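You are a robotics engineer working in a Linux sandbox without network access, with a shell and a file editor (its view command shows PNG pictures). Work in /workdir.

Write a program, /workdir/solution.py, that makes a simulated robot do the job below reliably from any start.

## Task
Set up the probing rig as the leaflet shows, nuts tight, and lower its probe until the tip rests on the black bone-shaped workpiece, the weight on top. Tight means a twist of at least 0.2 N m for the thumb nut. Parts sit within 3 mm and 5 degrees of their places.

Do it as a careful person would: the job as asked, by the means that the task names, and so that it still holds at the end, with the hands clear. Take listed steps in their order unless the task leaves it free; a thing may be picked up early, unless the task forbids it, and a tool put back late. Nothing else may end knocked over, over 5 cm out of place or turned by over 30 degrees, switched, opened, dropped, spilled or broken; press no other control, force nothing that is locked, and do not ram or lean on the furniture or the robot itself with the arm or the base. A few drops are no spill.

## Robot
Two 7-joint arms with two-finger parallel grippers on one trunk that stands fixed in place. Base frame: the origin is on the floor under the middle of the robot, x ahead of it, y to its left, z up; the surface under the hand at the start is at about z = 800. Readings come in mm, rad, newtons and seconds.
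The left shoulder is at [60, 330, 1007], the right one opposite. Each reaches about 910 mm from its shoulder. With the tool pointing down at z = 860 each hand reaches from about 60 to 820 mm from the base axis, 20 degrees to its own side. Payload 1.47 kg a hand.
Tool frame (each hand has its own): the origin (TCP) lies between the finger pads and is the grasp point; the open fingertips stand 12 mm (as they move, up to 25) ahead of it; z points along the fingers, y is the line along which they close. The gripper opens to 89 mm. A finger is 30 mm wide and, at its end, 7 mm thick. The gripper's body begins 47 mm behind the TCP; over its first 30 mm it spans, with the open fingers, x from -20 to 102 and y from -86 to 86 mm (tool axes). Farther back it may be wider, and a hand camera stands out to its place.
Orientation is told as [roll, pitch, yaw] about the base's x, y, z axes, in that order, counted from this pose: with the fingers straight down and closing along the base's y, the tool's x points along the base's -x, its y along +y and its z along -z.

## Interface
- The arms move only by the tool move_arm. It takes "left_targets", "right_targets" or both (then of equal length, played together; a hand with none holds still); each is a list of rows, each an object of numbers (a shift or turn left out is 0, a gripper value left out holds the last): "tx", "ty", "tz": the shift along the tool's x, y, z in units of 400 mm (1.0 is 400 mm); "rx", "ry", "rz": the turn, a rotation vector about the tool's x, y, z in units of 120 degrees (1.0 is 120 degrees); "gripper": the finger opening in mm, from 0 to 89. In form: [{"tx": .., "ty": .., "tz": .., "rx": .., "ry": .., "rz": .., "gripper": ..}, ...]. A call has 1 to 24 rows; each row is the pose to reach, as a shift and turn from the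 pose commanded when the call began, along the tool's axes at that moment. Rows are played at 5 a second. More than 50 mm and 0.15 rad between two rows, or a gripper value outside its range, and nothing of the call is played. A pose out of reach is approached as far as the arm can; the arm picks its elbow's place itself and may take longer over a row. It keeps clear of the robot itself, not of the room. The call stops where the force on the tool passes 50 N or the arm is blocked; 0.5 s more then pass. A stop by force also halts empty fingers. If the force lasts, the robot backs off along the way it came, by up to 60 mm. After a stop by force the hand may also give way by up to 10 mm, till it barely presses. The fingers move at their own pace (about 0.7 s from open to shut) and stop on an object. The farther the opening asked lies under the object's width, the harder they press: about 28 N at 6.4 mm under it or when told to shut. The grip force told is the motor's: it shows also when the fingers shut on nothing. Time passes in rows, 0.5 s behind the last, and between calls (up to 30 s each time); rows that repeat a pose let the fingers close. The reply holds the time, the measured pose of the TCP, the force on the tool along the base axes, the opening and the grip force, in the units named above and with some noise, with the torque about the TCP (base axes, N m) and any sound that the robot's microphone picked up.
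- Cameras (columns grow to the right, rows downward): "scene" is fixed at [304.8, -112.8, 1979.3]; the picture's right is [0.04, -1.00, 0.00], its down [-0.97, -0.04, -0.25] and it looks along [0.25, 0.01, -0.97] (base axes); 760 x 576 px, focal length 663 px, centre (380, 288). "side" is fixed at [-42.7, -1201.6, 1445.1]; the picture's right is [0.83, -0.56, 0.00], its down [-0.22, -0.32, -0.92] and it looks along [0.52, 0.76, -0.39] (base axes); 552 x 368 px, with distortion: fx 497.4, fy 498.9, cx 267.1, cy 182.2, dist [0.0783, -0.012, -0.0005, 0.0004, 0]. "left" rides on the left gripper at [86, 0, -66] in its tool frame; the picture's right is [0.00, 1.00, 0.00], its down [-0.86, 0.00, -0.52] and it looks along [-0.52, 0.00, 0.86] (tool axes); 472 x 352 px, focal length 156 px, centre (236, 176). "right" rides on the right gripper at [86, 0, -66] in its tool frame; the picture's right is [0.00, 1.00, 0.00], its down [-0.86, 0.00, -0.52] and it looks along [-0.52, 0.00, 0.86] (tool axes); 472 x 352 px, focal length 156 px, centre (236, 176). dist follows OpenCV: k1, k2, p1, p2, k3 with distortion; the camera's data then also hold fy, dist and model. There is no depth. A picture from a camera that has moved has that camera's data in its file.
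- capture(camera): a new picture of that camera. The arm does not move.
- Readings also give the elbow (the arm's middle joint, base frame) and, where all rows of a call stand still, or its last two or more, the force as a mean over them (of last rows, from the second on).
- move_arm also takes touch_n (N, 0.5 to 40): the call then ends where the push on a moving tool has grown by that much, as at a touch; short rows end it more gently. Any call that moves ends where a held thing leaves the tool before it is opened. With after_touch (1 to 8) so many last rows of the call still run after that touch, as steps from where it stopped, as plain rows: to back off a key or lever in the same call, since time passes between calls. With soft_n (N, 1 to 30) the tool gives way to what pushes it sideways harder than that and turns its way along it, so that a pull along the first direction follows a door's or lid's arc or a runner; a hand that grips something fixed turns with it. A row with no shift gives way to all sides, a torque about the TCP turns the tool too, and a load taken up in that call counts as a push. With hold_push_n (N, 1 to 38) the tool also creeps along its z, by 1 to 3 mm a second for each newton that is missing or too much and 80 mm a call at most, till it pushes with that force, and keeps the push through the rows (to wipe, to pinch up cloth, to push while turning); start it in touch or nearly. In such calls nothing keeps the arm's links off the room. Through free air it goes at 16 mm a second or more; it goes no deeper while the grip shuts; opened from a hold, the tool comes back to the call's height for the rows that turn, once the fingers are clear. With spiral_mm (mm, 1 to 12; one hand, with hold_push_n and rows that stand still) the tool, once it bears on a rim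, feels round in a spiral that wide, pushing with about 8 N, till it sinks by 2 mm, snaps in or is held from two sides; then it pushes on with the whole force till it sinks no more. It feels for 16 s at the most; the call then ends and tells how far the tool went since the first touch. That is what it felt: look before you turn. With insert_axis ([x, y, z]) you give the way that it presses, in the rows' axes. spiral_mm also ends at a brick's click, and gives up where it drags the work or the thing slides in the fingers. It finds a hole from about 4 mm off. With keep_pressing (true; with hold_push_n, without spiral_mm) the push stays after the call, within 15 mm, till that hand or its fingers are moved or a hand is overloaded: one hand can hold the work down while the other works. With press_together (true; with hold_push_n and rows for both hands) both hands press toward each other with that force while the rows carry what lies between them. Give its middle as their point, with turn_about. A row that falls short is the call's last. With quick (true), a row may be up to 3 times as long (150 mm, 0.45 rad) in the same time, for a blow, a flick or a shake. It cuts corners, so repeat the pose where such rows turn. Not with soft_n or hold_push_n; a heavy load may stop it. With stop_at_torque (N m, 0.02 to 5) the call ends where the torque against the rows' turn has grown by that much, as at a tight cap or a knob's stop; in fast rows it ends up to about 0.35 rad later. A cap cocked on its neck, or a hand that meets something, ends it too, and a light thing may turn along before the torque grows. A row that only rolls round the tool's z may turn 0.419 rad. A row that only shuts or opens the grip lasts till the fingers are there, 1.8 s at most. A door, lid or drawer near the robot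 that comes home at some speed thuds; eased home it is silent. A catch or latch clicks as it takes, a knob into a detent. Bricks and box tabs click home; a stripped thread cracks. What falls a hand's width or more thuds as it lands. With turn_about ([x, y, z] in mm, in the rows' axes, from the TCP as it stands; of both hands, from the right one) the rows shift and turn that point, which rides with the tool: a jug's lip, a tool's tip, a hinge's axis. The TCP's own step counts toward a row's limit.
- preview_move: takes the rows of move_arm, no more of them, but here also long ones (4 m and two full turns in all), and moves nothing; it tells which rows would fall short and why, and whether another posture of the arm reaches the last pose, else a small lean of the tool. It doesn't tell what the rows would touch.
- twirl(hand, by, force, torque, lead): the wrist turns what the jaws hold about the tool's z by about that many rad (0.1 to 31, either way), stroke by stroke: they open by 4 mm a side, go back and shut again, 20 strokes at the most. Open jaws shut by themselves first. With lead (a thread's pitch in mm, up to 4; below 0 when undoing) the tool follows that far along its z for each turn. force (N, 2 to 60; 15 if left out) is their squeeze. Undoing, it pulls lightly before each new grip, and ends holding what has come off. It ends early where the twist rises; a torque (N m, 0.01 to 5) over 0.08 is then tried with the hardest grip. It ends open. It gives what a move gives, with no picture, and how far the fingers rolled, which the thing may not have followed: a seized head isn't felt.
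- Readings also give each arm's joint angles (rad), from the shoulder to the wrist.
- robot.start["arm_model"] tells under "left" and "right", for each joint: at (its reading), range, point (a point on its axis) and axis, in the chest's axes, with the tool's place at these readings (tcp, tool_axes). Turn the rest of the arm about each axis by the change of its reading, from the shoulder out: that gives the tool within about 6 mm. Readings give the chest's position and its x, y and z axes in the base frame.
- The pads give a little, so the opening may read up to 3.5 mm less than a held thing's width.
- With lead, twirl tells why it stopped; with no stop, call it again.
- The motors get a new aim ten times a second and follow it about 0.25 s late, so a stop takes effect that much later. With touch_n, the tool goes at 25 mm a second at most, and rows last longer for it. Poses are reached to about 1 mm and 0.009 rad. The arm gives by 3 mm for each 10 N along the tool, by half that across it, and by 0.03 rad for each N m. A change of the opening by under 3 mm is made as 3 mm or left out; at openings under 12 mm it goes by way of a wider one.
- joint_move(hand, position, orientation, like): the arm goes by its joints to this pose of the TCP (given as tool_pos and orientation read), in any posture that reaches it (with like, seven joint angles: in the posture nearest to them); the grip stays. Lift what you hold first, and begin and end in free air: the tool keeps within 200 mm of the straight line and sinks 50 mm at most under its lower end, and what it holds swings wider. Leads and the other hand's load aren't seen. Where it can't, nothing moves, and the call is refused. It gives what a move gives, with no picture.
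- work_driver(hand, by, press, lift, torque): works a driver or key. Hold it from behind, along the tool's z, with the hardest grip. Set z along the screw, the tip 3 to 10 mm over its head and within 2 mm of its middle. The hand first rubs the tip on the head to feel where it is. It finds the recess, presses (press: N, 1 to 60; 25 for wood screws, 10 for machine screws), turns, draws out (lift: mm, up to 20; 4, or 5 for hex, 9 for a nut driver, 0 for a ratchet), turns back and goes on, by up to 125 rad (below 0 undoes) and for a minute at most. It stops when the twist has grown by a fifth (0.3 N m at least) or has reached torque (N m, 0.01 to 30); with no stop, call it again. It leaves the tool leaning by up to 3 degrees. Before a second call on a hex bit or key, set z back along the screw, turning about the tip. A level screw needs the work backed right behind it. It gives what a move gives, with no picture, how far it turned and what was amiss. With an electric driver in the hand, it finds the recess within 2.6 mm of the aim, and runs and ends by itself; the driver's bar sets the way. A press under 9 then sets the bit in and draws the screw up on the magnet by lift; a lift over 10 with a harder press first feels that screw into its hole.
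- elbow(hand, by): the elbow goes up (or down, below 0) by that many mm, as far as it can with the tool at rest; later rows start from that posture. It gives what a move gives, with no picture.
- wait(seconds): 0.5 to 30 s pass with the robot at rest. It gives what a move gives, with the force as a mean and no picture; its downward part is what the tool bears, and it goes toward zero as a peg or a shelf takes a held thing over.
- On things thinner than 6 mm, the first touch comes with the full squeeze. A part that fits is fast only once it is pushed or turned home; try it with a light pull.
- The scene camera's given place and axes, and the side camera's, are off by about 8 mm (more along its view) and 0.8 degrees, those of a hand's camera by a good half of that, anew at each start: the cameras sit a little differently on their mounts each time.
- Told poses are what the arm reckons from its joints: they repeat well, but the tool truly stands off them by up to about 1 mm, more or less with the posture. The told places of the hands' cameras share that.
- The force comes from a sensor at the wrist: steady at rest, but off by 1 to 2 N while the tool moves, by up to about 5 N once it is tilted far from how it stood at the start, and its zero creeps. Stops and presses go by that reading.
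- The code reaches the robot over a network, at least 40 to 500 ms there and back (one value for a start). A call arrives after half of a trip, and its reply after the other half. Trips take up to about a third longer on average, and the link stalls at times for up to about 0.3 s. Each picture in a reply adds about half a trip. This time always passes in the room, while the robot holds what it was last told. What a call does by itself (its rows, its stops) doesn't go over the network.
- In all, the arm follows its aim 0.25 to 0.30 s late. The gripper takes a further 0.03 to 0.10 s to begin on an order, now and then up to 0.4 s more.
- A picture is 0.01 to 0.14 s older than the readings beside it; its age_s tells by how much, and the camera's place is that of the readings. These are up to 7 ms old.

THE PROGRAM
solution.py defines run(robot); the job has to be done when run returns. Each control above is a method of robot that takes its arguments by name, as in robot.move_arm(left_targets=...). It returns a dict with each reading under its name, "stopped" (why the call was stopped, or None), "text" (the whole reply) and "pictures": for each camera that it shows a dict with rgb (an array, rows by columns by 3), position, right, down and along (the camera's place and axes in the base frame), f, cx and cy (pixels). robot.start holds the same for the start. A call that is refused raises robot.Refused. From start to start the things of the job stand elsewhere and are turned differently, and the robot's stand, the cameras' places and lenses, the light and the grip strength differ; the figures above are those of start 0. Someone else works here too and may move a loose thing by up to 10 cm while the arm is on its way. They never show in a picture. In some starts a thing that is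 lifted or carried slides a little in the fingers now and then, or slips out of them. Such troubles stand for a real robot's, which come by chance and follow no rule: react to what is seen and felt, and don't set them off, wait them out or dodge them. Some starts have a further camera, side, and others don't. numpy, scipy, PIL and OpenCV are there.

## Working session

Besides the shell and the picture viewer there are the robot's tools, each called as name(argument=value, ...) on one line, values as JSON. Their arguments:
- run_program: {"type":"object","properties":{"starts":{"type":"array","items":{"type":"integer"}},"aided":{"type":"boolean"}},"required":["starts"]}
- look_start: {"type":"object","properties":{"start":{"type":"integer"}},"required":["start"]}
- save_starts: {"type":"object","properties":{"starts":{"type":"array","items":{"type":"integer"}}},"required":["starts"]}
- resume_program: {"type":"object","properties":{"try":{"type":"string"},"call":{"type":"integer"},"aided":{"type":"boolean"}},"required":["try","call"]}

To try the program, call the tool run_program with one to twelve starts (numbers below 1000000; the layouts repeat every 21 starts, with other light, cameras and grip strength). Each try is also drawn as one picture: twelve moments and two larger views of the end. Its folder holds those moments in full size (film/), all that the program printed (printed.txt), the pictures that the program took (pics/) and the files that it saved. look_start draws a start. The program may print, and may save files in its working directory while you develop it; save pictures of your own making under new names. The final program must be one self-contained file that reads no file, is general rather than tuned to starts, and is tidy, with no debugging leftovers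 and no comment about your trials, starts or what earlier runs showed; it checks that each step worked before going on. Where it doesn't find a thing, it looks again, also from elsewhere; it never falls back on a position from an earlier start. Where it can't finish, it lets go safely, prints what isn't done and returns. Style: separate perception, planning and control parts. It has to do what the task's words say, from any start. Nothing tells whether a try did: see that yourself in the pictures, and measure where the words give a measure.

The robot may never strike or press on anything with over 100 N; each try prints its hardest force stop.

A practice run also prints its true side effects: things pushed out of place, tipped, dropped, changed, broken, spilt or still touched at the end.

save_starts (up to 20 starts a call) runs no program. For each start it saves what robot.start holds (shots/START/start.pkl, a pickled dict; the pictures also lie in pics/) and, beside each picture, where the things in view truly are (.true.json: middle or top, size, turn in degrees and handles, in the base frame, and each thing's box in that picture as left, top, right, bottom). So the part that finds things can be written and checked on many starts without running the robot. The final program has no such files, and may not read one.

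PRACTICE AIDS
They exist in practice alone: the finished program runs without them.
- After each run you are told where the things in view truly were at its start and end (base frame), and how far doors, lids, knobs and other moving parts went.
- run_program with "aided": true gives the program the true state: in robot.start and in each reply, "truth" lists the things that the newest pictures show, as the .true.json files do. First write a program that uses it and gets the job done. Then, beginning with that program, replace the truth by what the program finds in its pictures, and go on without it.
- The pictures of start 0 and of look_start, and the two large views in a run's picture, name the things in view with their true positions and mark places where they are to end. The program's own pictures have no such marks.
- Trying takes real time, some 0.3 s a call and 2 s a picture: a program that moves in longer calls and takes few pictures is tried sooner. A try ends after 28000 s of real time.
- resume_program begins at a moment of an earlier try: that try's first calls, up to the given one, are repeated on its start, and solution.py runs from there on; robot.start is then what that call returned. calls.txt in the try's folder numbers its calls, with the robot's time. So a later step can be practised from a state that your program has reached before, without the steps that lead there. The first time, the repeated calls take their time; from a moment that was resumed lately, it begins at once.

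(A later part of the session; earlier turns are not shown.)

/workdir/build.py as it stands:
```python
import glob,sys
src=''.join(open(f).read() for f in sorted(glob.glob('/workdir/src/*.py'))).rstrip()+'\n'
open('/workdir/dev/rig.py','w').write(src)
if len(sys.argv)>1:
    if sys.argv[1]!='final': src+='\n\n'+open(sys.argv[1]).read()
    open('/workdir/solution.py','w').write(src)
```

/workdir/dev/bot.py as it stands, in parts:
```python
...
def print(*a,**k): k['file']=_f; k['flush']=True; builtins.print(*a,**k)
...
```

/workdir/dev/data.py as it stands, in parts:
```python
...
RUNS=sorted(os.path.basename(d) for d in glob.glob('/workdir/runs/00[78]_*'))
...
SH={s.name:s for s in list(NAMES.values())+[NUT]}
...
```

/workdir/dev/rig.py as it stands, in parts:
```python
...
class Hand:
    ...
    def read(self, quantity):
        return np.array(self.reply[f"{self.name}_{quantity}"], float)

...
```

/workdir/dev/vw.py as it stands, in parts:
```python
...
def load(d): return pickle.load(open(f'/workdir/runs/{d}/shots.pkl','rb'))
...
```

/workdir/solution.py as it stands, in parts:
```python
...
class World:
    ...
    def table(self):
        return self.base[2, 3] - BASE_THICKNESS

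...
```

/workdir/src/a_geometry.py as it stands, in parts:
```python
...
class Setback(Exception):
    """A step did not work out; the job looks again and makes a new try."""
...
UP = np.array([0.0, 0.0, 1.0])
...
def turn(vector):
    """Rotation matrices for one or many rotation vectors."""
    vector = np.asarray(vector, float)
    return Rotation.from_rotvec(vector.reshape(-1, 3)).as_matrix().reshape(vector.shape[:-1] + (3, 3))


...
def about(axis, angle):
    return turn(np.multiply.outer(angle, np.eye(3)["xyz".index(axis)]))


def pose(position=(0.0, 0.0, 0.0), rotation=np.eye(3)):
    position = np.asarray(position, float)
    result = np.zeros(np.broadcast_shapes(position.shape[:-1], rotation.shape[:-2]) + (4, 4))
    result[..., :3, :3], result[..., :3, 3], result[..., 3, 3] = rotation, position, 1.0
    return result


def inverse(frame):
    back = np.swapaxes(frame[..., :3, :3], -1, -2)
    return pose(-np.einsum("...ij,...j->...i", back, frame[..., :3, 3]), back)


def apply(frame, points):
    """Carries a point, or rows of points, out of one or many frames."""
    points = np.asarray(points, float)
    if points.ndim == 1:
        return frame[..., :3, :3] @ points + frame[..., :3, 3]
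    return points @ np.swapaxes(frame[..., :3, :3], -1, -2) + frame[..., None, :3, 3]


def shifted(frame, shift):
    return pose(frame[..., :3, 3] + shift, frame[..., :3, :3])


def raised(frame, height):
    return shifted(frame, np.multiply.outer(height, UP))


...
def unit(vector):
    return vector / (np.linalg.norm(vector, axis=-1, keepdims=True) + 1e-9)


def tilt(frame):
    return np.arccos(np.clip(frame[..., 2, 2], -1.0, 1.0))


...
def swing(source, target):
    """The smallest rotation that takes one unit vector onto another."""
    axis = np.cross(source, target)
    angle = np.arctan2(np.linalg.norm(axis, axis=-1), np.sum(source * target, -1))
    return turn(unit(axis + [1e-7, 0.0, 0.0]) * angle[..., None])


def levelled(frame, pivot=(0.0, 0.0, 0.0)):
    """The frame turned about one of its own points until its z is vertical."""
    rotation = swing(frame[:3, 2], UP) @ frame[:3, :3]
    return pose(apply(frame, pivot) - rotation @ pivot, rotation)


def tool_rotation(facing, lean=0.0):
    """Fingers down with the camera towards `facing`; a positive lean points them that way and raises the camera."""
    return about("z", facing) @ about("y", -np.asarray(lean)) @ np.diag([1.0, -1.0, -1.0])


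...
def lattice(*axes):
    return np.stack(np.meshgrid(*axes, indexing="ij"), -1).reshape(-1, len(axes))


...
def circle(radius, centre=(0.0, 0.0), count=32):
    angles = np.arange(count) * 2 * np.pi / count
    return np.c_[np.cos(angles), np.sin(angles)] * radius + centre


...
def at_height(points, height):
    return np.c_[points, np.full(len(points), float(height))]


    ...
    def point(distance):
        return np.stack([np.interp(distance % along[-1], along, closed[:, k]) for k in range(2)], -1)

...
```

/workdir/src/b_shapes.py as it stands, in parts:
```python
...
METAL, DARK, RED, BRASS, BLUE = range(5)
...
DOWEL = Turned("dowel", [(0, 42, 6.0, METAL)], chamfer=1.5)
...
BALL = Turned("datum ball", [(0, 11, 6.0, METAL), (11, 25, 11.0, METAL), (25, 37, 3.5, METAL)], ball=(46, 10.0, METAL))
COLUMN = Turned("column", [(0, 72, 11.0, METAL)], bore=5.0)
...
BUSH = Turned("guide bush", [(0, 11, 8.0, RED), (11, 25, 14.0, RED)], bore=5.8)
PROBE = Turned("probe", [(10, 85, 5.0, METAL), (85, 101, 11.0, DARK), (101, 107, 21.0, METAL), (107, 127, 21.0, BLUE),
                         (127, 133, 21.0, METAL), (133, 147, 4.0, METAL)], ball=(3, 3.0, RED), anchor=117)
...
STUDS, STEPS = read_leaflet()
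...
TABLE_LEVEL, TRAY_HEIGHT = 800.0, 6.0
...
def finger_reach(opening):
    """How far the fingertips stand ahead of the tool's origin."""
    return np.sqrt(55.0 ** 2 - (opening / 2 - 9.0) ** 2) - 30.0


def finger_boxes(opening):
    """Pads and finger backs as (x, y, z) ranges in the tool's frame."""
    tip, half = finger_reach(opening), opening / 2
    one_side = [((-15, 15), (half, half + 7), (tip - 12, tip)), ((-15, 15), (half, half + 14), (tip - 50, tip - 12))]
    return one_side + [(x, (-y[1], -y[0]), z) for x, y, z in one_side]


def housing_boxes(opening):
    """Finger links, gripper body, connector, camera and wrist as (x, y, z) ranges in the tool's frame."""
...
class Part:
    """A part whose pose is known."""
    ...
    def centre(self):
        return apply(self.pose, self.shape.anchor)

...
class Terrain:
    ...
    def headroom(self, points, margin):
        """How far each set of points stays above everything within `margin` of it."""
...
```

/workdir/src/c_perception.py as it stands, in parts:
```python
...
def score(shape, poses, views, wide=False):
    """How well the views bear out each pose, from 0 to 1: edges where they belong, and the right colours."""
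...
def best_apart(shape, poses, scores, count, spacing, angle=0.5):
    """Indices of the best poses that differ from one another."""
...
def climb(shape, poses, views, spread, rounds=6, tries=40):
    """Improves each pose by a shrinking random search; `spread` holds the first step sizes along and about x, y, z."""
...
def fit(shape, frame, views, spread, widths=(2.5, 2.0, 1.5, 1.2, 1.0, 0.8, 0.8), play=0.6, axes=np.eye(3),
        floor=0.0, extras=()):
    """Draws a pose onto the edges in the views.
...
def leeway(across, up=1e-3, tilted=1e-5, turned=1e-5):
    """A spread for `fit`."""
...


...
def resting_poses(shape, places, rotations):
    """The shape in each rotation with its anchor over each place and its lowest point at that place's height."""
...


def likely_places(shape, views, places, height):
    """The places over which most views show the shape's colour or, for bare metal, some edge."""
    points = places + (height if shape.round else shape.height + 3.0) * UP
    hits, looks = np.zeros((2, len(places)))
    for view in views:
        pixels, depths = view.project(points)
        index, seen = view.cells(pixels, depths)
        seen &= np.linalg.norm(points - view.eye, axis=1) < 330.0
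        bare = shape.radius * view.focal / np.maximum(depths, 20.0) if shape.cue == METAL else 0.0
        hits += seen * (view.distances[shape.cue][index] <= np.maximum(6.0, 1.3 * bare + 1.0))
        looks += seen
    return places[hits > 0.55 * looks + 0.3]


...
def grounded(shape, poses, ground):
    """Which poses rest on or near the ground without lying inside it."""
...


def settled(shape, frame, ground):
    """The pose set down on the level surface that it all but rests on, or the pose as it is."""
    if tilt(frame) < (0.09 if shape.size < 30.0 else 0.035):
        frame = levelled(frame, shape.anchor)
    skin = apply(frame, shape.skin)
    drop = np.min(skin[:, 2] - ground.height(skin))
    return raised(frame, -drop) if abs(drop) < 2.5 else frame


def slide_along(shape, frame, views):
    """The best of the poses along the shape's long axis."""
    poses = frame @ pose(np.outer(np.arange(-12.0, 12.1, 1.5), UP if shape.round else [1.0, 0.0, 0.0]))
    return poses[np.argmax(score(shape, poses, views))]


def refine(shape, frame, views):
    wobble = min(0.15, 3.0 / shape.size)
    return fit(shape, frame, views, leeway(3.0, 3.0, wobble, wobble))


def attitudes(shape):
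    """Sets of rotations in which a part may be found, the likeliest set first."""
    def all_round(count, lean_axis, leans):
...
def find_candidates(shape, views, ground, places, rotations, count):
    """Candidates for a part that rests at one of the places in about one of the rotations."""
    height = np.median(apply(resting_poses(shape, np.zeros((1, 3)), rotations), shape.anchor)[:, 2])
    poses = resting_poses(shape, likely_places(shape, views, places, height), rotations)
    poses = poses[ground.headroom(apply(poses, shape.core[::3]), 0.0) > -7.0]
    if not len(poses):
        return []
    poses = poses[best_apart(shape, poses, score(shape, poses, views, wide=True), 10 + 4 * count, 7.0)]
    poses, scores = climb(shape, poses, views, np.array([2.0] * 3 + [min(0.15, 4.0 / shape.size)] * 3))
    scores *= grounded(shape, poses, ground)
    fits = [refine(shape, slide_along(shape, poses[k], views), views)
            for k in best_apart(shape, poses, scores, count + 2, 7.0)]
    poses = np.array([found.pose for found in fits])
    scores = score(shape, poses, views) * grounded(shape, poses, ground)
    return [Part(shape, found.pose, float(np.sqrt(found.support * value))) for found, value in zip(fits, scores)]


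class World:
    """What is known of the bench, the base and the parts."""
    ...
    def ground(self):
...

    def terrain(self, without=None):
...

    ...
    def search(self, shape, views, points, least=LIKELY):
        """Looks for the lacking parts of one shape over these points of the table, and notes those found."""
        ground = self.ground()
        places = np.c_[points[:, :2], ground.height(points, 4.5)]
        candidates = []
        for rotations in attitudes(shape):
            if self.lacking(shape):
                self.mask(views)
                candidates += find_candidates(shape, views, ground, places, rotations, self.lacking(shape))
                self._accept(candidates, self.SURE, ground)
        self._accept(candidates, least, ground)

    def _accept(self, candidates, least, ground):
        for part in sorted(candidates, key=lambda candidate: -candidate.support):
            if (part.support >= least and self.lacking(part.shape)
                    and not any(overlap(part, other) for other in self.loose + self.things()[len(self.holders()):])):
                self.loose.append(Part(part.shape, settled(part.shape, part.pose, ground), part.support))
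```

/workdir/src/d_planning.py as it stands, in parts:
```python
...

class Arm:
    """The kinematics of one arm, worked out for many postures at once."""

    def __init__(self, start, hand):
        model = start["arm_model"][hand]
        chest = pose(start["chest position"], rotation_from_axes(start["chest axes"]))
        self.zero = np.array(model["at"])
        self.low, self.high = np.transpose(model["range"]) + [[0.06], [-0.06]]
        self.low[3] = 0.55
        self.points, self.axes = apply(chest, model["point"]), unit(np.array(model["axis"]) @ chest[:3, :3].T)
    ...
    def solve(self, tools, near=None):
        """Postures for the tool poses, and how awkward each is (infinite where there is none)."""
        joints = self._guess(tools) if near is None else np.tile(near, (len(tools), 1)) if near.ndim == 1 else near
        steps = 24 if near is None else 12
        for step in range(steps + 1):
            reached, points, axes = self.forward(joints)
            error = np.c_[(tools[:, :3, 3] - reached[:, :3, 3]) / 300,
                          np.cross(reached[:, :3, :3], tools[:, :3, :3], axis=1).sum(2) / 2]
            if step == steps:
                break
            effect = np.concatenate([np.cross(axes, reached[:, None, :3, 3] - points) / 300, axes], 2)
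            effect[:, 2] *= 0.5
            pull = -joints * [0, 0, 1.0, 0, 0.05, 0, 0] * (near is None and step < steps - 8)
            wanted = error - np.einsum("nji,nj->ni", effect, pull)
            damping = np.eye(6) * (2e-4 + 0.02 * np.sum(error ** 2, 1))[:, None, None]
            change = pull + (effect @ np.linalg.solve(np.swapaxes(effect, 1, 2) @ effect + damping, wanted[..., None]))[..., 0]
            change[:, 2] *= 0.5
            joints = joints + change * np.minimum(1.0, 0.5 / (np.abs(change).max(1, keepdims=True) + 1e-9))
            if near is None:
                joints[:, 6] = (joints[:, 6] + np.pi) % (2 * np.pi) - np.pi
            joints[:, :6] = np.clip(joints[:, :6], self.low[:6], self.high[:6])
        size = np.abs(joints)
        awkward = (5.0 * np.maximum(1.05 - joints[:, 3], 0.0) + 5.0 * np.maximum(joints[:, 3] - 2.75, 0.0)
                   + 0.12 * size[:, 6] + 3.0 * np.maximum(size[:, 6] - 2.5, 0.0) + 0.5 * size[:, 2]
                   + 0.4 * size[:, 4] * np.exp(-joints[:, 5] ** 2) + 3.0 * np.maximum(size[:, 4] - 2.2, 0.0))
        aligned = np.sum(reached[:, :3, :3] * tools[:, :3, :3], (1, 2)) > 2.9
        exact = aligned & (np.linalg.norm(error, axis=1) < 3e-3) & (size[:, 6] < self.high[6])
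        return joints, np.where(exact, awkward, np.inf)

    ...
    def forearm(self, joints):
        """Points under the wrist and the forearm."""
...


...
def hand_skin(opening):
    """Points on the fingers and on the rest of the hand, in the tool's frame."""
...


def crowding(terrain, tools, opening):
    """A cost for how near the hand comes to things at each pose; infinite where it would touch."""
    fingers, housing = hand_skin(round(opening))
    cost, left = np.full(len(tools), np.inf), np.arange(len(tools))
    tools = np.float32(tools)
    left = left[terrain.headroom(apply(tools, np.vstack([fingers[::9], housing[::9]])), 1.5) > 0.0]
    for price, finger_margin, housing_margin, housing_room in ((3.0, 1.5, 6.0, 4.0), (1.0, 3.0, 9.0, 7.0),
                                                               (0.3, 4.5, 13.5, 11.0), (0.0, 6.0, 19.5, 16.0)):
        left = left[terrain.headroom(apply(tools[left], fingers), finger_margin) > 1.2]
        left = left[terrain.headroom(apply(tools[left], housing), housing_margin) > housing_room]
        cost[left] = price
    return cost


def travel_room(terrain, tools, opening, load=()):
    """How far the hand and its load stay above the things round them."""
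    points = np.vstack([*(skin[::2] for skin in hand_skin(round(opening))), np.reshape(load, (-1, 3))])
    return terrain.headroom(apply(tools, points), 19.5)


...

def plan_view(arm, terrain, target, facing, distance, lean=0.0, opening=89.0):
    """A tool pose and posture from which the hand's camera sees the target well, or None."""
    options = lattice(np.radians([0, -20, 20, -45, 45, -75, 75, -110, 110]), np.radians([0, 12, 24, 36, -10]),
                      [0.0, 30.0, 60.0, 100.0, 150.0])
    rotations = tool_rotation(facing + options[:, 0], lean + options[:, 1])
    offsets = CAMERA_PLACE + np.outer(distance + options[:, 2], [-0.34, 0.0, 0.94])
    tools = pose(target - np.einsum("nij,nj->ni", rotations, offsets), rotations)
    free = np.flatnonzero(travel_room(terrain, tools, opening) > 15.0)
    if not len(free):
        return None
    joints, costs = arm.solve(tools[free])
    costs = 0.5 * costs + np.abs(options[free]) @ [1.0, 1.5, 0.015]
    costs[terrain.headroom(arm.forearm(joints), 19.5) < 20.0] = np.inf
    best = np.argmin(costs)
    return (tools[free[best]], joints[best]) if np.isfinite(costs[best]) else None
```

View /workdir/pics/a.png

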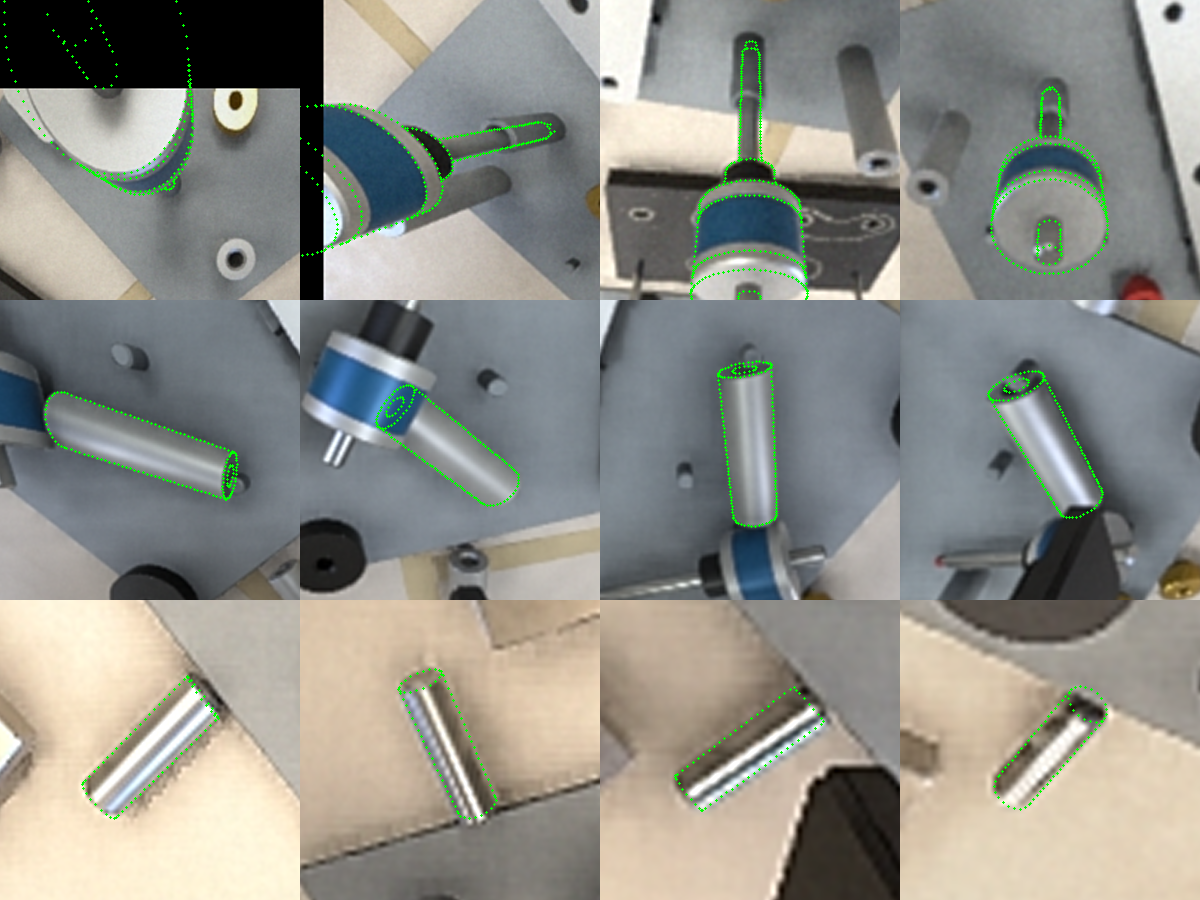

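```bash
cd /workdir && python3 - <<'EOF'
p='src/c_perception.py'; s=open(p).read()
s=s.replace("if shape.cue == METAL else 0.0","if shape.cue in (METAL, BLUE) else 0.0")
a=s.index('def settled('); b=s.index('def slide_along')
s=s[:a]+'''def settled(shape, frame, ground):
    """The pose set down on the level surface that it all but stands or lies on, or the pose as it is."""
    slack = 0.09 if shape.size < 30.0 else 0.035
    flat = unit(frame[:3, 2] * [1.0, 1.0, 0.0])
    for axis in (UP, -UP, flat) if shape in (DOWEL, COLUMN, BUSH) else (UP, -UP):
        if frame[:3, 2] @ axis > np.cos(slack):
            frame = aligned(frame, axis, shape.anchor)
    skin = apply(frame, shape.skin)
    drop = np.min(skin[:, 2] - ground.height(skin))
    return raised(frame, -drop) if -4.5 < drop < 2.5 else frame


def refit_resting(shape, frame, views, ground, across=1.5):
    """Refits a part that rests on the ground, keeping it there."""
    frame = settled(shape, frame, ground)
    wobble = 1e-3 if tilt(frame) < 1e-3 else 0.5 / shape.size
    found = fit(shape, frame, views, leeway(across, 0.3, wobble, min(0.1, across / shape.size)))
    found.pose = settled(shape, found.pose, ground)
    return found


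'''+s[b:]
s=s.replace('''    poses = poses[best_apart(shape, poses, score(shape, poses, views, wide=True), 10 + 4 * count, 7.0)]
    poses, scores = climb(shape, poses, views, np.array([2.0] * 3 + [min(0.15, 4.0 / shape.size)] * 3))
    scores *= grounded(shape, poses, ground)
    fits = [refine(shape, slide_along(shape, poses[k], views), views)
            for k in best_apart(shape, poses, scores, count + 2, 7.0)]
''','''    starts = 10 + 4 * count if len(rotations) == 1 or not shape.round else 50
    poses = poses[best_apart(shape, poses, score(shape, poses, views, wide=True), starts, 9.0)]
    poses, scores = climb(shape, poses, views, np.array([2.0] * 3 + [min(0.15, 4.0 / shape.size)] * 3))
    scores *= grounded(shape, poses, ground)
    fits = [refit_resting(shape, refine(shape, slide_along(shape, poses[k], views), views).pose, views, ground)
            for k in best_apart(shape, poses, scores, count + 3, 12.0)]
''')
s=s.replace("self._accept(candidates, self.SURE, ground)","self._accept(candidates, self.SURE)").replace("self._accept(candidates, least, ground)","self._accept(candidates, least)").replace("def _accept(self, candidates, least, ground)","def _accept(self, candidates, least)").replace("self.loose.append(Part(part.shape, settled(part.shape, part.pose, ground), part.support))","self.loose.append(part)")
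open(p,'w').write(s)
p='src/a_geometry.py'; s=open(p).read()
a=s.index('def levelled('); b=s.index('def tool_rotation')
s=s[:a]+'''def aligned(frame, direction, pivot=(0.0, 0.0, 0.0)):
    """The frame turned about one of its own points until its z has the given direction."""
    rotation = swing(frame[:3, 2], direction) @ frame[:3, :3]
    return pose(apply(frame, pivot) - rotation @ pivot, rotation)


'''+s[b:]
open(p,'w').write(s)

p='src/d_planning.py'; s=open(p).read()
s=s.replace("        aligned = np.sum(reached","        parallel = np.sum(reached").replace("exact = aligned &","exact = parallel &")
a=s.index('def crowding('); b=s.index('def travel_room')
s=s[:a]+'''def crowding(terrain, tools, opening):
    """A cost for how near the hand comes to things at each pose; infinite where it would touch."""
    fingers, housing = hand_skin(round(opening))
    cost, left = np.full(len(tools), np.inf), np.arange(len(tools))
    tools = np.float32(tools)
    left = left[terrain.headroom(apply(tools, np.vstack([fingers[::9], housing[::9]])), 1.5) > 0.0]
    fingers, housing = apply(tools[left], fingers), apply(tools[left], housing)
    clear = np.arange(len(left))
    for price, finger_margin, finger_room, housing_margin, housing_room in CLEARANCES:
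        clear = clear[terrain.headroom(fingers[clear], finger_margin) > finger_room]
        clear = clear[terrain.headroom(housing[clear], housing_margin) > housing_room]
        cost[left[clear]] = price
    return cost


'''+s[b:]
s=s.replace('''class Arm:
''','''# A price, then the room beside and under the fingers, then the room beside and under the rest of the hand.
CLEARANCES = ((3.0, 1.5, 1.2, 6.0, 4.0), (1.0, 3.0, 1.2, 9.0, 7.0), (0.4, 4.5, 1.2, 13.5, 11.0), (0.2, 6.0, 1.2, 19.5, 16.0),
              (0.0, 6.0, 3.0, 19.5, 16.0))
PICK_GAP, RELEASE_GAP = 12.0, 9.0


class Arm:
''')
s=s.replace("def plan_view(arm, terrain, target, facing, distance, lean=0.0, opening=89.0):","def plan_view(arm, terrain, target, facing, distance, lean, opening, load=()):").replace("travel_room(terrain, tools, opening) > 15.0","travel_room(terrain, tools, opening, load) > 15.0")
s=s.rstrip()+'''


def plan_perch(arm, terrain, tool, joints, least, opening, load=()):
    """The lowest pose and posture, at least so far over a tool pose, that the arm can travel to and from."""
    options = lattice(least + np.arange(0.0, 160.0, 12.0), [0.0, 6.0, 14.0, 28.0, 50.0])
    inward = unit((arm.shoulder - tool[:3, 3]) * [1, 1, 0])
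    tools = shifted(tool, np.outer(options[:, 0], UP) + np.outer(options[:, 1], inward))
    postures, costs = arm.solve(tools, joints)
    costs = 0.3 * costs + options @ [0.02, 0.1]
    costs[travel_room(terrain, tools, opening, load) < 12.0] = np.inf
    if not np.isfinite(costs.min()):
        raise Setback("there is no room for the hand over the place")
    return tools[costs.argmin()], postures[costs.argmin()]


class Grasps:
    """The ways to hold a shape: tool poses in its frame, with pinch points, widths and costs."""

    def __init__(self, shape):
        self.shape = shape
        rows = []
        for grip in shape.grips:
            facings = [grip.angle] if shape.round else [grip.angle, grip.angle + np.pi]
            leans = np.radians(np.arange(-175.0, 181.0, 5.0))
            for lean in leans[np.abs(leans) <= grip.most_lean]:
                for tool, height, cost in self._pad_places(grip, lean):
                    rows += [(pose([*grip.place, 0.0], about("z", facing)) @ tool, [*grip.place, height], grip.width,
                              grip.price + cost) for facing in facings]
        self.tools, self.pinches, self.widths, self.costs = (np.array(column) for column in zip(*rows))

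    def _pad_places(self, grip, lean):
        """Places of the pads on the grip's line, each with the height of the contact and a cost for a weak hold."""
        tip, rotation = finger_reach(grip.width), tool_rotation(0.0, lean)
        side = 1.0 if lean >= 0.0 else -1.0
        corners = np.array([[-15.0, 0.0, tip], [15.0, 0.0, tip]]) @ rotation.T
        line = at_height(np.zeros((1, 2)), 0.0) + np.outer(np.arange(grip.low + 0.5, grip.high), UP)
        centred = np.max(side * (corners[:, 0] - (tip - 9.0) * rotation[0, 2]))
        reaches = [centred] + [reach for reach in (4.4, 9.0) if self.shape.round and reach < centred - 2.0]
        for reach in reaches:
            for level in np.arange(grip.low - 28.3, grip.high, 2.0 if grip.high - grip.low < 30.0 else 3.0):
                tool = pose([side * (reach - np.max(side * corners[:, 0])), 0.0, level - corners[:, 2].min()], rotation)
                x, _, z = apply(inverse(tool), line).T
                inset = np.clip(np.minimum(15.0 - np.abs(x), np.minimum(tip - z, z - tip + 26.0)), 0.0, 5.0)
                if inset.sum() > 11.0 and apply(inverse(tool), self.shape.skin)[:, 2].min() > -38.0:
                    height = inset @ line[:, 2] / inset.sum()
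                    lever = np.linalg.norm(np.r_[grip.place, height] - self.shape.anchor)
                    yield tool, height, (20.0 + 0.4 * lever) / inset.sum() + 0.03 * abs(reach - centred)


grasps_of = functools.cache(Grasps)


def same_poses(shape, frame):
    """The poses in which a shape takes up the same room."""
    if not shape.round:
        return frame @ pose(np.zeros(3), about("z", [0.0, np.pi][:1 + shape.reversible]))
    across = unit(np.cross(UP, frame[:3, 2]) + [0.0, 1e-4, 0.0])
    across = unit(across - (across @ frame[:3, 2]) * frame[:3, 2])
    frame = pose(frame[:3, 3], np.stack([np.cross(across, frame[:3, 2]), across, frame[:3, 2]], 1))
    if abs(frame[2, 2]) > 0.9:
        rolls = np.arange(0.0, 360.0, 15.0)
    else:
        rolls = np.add.outer([0.0, 180.0], [0.0, -5.0, 5.0, -15.0, 15.0, -30.0, 30.0]).ravel()
    poses = frame @ pose(np.zeros(3), about("z", np.radians(rolls)))
    if shape.reversible and frame[2, 2] < 0.9:
        poses = np.vstack([poses, poses @ pose(shape.height * UP, about("x", np.pi))])
    return poses


@dataclass
class Stance:
    """How the hand stands at a part: the part's pose, the tool's pose and the arm's posture."""

    part: np.ndarray
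    tool: np.ndarray
    joints: np.ndarray


class Station:
    """A place where a part rests or is to go, with the cost of each grasp there for each arm.

    `lift` is how far the hand must be able to go straight up from there. `skews` are small turns (about the tool's x
    and y, with a price) by which the hand may stand askew to the part where nothing better is in reach."""

    def __init__(self, shape, frame, arms, terrain, lift, gap, skews=((0.0, 0.0, 0.0),)):
        self.frame, self.arms, self.terrain, self.lift, self.gap = frame, arms, terrain, lift, gap
        self.grasps = grasps = grasps_of(shape)
        skews, parts = np.array(skews), same_poses(shape, frame)
        pinches = np.einsum("gij,gj->gi", inverse(grasps.tools)[:, :3], np.c_[grasps.pinches, np.ones(len(grasps.costs))])
        spins = turn(np.c_[skews[:, :2], np.zeros(len(skews))])
        askew = pose(pinches[:, None] - np.einsum("sij,gj->gsi", spins, pinches), spins)
        self.parts = np.repeat(parts, len(skews), axis=0)
        self.tools = np.float32(parts)[None, :, None] @ np.float32(grasps.tools[:, None] @ askew)[:, None]
        self.tools = self.tools.reshape(len(grasps.costs), -1, 4, 4)
        self.prices = self._first_sift() + np.tile(skews[:, 2], len(parts))
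        self.floor = self.prices.min(1)
        self.costs = np.full((len(arms), len(grasps.costs)), np.nan)
        self.stances = {}

    def _first_sift(self):
        """A price for the hand's lean, or infinity where one of its outermost corners would plainly hit something."""
        leans = np.arccos(np.clip(-self.tools[..., 2, 2], -1.0, 1.0))
        prices = np.where(leans < 1.7, 0.5 * leans + 0.5 * np.maximum(-self.tools[..., 2, 0], 0.0), np.inf)
        for width in np.unique(self.grasps.widths):
            boxes = finger_boxes(width)[::2] + housing_boxes(width + self.gap)[1:8]
            corners = np.float32(np.vstack([lattice(x, y, z[1:]) for x, y, z in boxes]))
            chosen = np.isfinite(prices) & (self.grasps.widths == width)[:, None]
            prices[chosen] += np.where(self.terrain.headroom(apply(self.tools[chosen], corners), 1.5) > 1.2, 0.0, np.inf)
        return prices

    def rate(self, grasps):
        """The costs of these grasps here, for each arm."""
        fresh = grasps[np.isnan(self.costs[0, grasps])]
        self.costs[:, fresh] = np.inf
        rows, options = np.nonzero(np.isfinite(self.prices[fresh]))
        rows = fresh[rows]
        tools, prices = np.float64(self.tools[rows, options]), self.prices[rows, options]
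        for width in np.unique(self.grasps.widths[rows]):
            same = self.grasps.widths[rows] == width
            prices[same] += np.maximum(*(crowding(self.terrain, tools[same], width + gap) for gap in (0.0, self.gap)))
        for number, arm in enumerate(self.arms):
            wrists = tools[:, :3, 3] - 247.0 * tools[:, :3, 2]
            near = np.flatnonzero(np.isfinite(prices) & (np.linalg.norm(wrists - arm.shoulder, axis=1) < 730.0))
            if not len(near):
                continue
            joints, awkward = arm.solve(tools[near])
            awkward = np.maximum(awkward, arm.solve(raised(tools[near], self.lift), joints)[1])
            awkward[self.terrain.headroom(arm.forearm(joints), 19.5) < 10.0] = np.inf
            for k, posture, cost in zip(near, joints, prices[near] + 0.5 * awkward):
                if cost < self.costs[number, rows[k]]:
                    self.costs[number, rows[k]] = cost
                    self.stances[number, rows[k]] = Stance(self.parts[options[k]], tools[k], posture)
        return self.costs[:, grasps]


@dataclass
class Move:
    """One arm takes a part from one station to another in one grasp."""

    cost: float
    arm: int
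    grasp: int
    source: Station
    target: Station

    @property
    def pick(self):
        return self.source.stances[self.arm, self.grasp]

    @property
    def place(self):
        return self.target.stances[self.arm, self.grasp]


def plan_move(source, target, limit=np.inf):
    """The cheapest move between two stations that costs less than `limit`, or None."""
    grasps = source.grasps
    floor = grasps.costs + source.floor + target.floor
    order = np.argsort(floor)
    best = None
    for batch in np.array_split(order, len(order) // 24 + 1):
        batch = batch[floor[batch] + 0.3 < limit]
        if not len(batch):
            break
        batch = batch[np.isfinite(source.rate(batch).min(0))]
        costs = grasps.costs[batch] + source.rate(batch) + target.rate(batch)
        if len(batch) and costs.min() < limit:
            arm, k = np.unravel_index(costs.argmin(), costs.shape)
            limit = costs.min()
            best = Move(limit, int(arm), int(batch[k]), source, target)
    return best


def free_spots(bench, terrain, arms, near, size, count=3):
    """Roomy spots on the table, within easy reach and not far from a point."""
    points = apply(bench, lattice(np.arange(-290.0, 100.0, 15.0), np.arange(-510.0, 560.0, 15.0), [0.0]))
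    rooms = np.zeros(len(points))
    for radius in np.arange(12.0, 200.0, 12.0):
        rings = points[:, None] + at_height(circle(radius, count=int(radius / 2) + 6), 0.0)
        rooms[(rooms == radius - 12.0) & (terrain.height(rings, 7.5).max(1) <= TABLE_LEVEL + 0.5)] = radius
    arm = min(arms, key=lambda one: np.linalg.norm(one.shoulder - near))
    reach = np.linalg.norm((points - arm.shoulder)[:, :2], axis=1)
    costs = np.abs(reach - 420.0) / 100 + np.linalg.norm(points - near, axis=1) / 250 - np.minimum(rooms, size + 100.0) / 35
    costs[(rooms < size + 15.0) | (reach < 230.0)] = np.inf
    spots = []
    while len(spots) < count and np.isfinite(costs.min()):
        spots.append(points[costs.argmin()])
        costs[np.linalg.norm(points - spots[-1], axis=1) < 110.0] = np.inf
    return spots


def rest_stations(shape, spots, arms, terrain, lying):
    """Stations where a part can be stood or laid on the table."""
    if shape.round:
        count = 6 if shape.reversible else 12
        rotations = about("z", np.arange(count) * np.pi / 6) @ about("y", np.pi / 2) if lying else np.eye(3)[None]
    else:
        rotations = about("z", np.arange(4 if shape.reversible else 8) * np.pi / 4)
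    if not spots or (lying and shape not in (DOWEL, COLUMN, BALL, BUSH, PROBE)) or (shape is PROBE and not lying):
        return []
    return [Station(shape, frame, arms, terrain, 40.0, RELEASE_GAP) for frame in resting_poses(shape, np.array(spots), rotations)]


def plan_transfer(source, goal, rests):
    """The first move on the cheapest way to the goal: straight there, or by way of one or two rests on the table.

    `rests(lying)` gives the stations at which the part can be stood or laid down."""
    rest_price, dear = 3.0, 14.0
    best = plan_move(source, goal, dear)
    limit = best.cost if best else 3 * dear
    onward = {}
    for lying in (False, True):
        if limit < (rest_price + 2.5) * (1 + lying) and not (lying and not onward):
            break
        standing = dict(onward)
        for rest in rests(lying):
            first = plan_move(source, rest, min(dear, limit - rest_price - 1.0))
            if lying and first is None:
                continue
            ways = [(goal, 0.0)] + [(station, cost + rest_price) for station, cost in standing.items()]
            onward[rest] = np.inf
            for station, cost in ways:
                move = plan_move(rest, station, min(dear, onward[rest] - cost, limit - cost - rest_price))
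                onward[rest] = move.cost + cost if move else onward[rest]
            if first and first.cost + rest_price + onward[rest] < limit:
                best, limit = first, first.cost + rest_price + onward[rest]
    return best


'''
open(p,'w').write(s)
EOF
cat > dev/p1.py <<'EOF'
from data import *
import sys
def world(d):
    w=World.__new__(World); w.base,seats,w.bench,w.trays=pickle.load(open(f'/workdir/runs/{d}/cal.pkl','rb')); w.loose=found(d); w.unexplored=[]; w.mounted={s:pose(s.place) for s in STUDS}
    st=pickle.load(open(f'/workdir/runs/{d}/start.pkl','rb')); return w,[Arm(st,h) for h in('left','right')]
def desc(st):
    T=st.tool; return f"lean{np.degrees(np.arccos(-T[2,2]))*np.sign(T[2,0]+1e-3):.0f}"
if __name__=='__main__':
  for s in SH.values(): t=time.time(); print(s.name[:5],len(grasps_of(s).costs),round(grasps_of(s).costs.min(),2),round(time.time()-t,1),end='; ')
  for d in [r for r in RUNS if r[-2:] in sys.argv[1:]]:
    w,arms=world(d); print('\n==',d)
    for step in STEPS:
        cands=[p for p in w.loose if p.shape is step.shape]
        if not cands: print('missing',step.shape.name); w.mounted[step]=pose(step.place); continue
        part=min(cands,key=lambda p:tilt(p.pose)%np.pi>0.3); out=step.shape.name[:4]+':'
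        for k in range(4):
            t=time.time(); terr=w.terrain(part)
            src=Station(step.shape,part.pose,arms,terr,40,PICK_GAP); goal=Station(step.shape,w.base@pose(step.place),arms,terr,step.stroke+10,RELEASE_GAP)
            spots=functools.cache(lambda:free_spots(w.bench,terr,arms,part.centre,step.shape.size))
            m=plan_transfer(src,goal,lambda lying:rest_stations(step.shape,spots(),arms,terr,lying))
            if m is None: out+=f' NONE(src {np.nanmin(np.r_[src.costs.ravel(),99]):.1f} goal {np.nanmin(np.r_[goal.costs.ravel(),99]):.1f}) {time.time()-t:.0f}s'; break
            out+=f" {'LR'[m.arm]}{m.cost:.1f}"+(f" {desc(m.pick)}>{desc(m.place)}" if m.pick.tool[2,2]>-.99 or m.place.tool[2,2]>-.99 else '')+(f" {time.time()-t:.0f}s" if time.time()-t>2 else '')
            if m.target is goal: break
            part.pose=m.target.frame; out+=f" via{part.centre[:2].round()}"
        print(out,end=' | ',flush=True); w.loose.remove(part); w.mounted[step]=pose(step.place)
EOF
python3 build.py && cd dev && export OMP_NUM_THREADS=1 && (python3 t5.py 66 67 83 > o1.txt 2>&1 & timeout 500 python3 p1.py 42 49 64 > o2.txt 2>&1; wait; cat o1.txt o2.txt)
```

```text
== 008_start66 bone 3s 0.71 e0.9 ; bowe 2s 0.73 e0.9 ; roun 1s 0.71 e1.2 ; datu 1s 0.62 e1.3 ; dowe 1s 0.57 e1.3 ; prob 4s 0.47 e2.1 ; brid 3s 0.77 e0.3 ; weig 1s 0.60 e1.2 ; guid 1s 0.65 e0.6 ; thum 1s 0.54 e0.0 ; colu 1s 0.58 e0.8 ; 
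== 008_start67 bone 3s 0.68 e0.9 ; bowe 3s 0.67 e0.8 ; roun 1s 0.69 e0.9 ; datu 1s 0.55 e0.3 ; dowe 2s 0.54 e1.1 ; prob 5s 0.42 e2.1 ; brid 4s 0.76 e1.4 ; weig 1s 0.68 e0.6 ; guid 1s 0.67 e0.8 ; thum 1s 0.56 e0.0 ; colu 7s 0.44 e180.0 
   BAD 0.57 [ 0.2 -0.1 -0. ] t90 | 0.44 [ 714. -420.  816.] t90
; 
== 008_start83 bone 3s 0.71 e0.2 ; bowe 2s 0.72 e0.1 ; roun 1s 0.78 e0.2 ; datu 1s 0.59 e0.4 ; dowe 2s 0.52 e0.4 ; prob 4s 0.47 e0.9 ; brid 7s 0.65 e0.6 ; weig 1s 0.56 e1.8 ; guid 1s 0.66 e0.8 ; thum 1s 0.60 e0.0 ; colu 1s 0.64 e0.3 ; 
dowel 2135 0.15 0.1; bone- 2994 0.22 0.1; bowed 910 0.21 0.0; round 2271 0.16 0.2; datum 2382 0.34 0.2; colum 2879 0.15 0.2; bridg 612 0.33 0.0; guide 2408 0.32 0.2; probe 1978 0.15 0.2; weigh 1569 0.29 0.1; thumb 1988 0.42 0.2; 
== 007_start42
dowe: L0.5 | dowe: L0.3 | dowe: L0.2 | dowe: L0.3 | dowe: L0.3 | roun: L0.3 | bowe: L0.6 | bone: L1.4 lean5>lean10 | datu: L0.6 | colu: R1.5 lean60>lean60 5s | colu: R1.5 lean60>lean60 6s | brid: R0.9 | thum: R0.5 | thum: R1.2 | guid: R0.6 | prob: R1.2 lean-10>lean80 | weig: R0.6 | 
== 007_start49
dowe: L0.4 | dowe: L0.3 | dowe: L0.3 | dowe: L0.2 | dowe: L0.2 | roun: L0.3 | bowe: L4.1 lean15>lean15 | bone: L3.0 lean18>lean25 4s via[434. 425.] L1.3 | datu: L0.7 2s via[464. 275.] L3.7 lean-20>lean70 | colu: R1.4 lean60>lean60 4s | colu: R1.3 lean60>lean60 4s | brid: NONE(src 99.0 goal 0.0) 0s | thum: L2.4 lean15>lean15 | thum: R0.5 | guid: R0.6 | prob: R2.6 lean30>lean-90 | weig: R0.9 lean10>lean5 | 
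== 008_start64
dowe: L0.3 | dowe: L0.4 | dowe: L0.3 | dowe: L0.4 | dowe: R3.5 lean-24>lean65 | roun: L0.3 | bowe: L0.5 | bone: L1.3 lean16>lean10 | datu: L0.8 | colu: R1.6 lean50>lean50 5s | colu: R2.0 lean-25>lean65 | brid: R0.6 | thum: R1.0 lean15>lean15 | thum: R1.0 lean15>lean-10 | guid: R1.2 | prob: R2.6 lean-30>lean95 | weig: R1.0 lean5>lean10 | 
```

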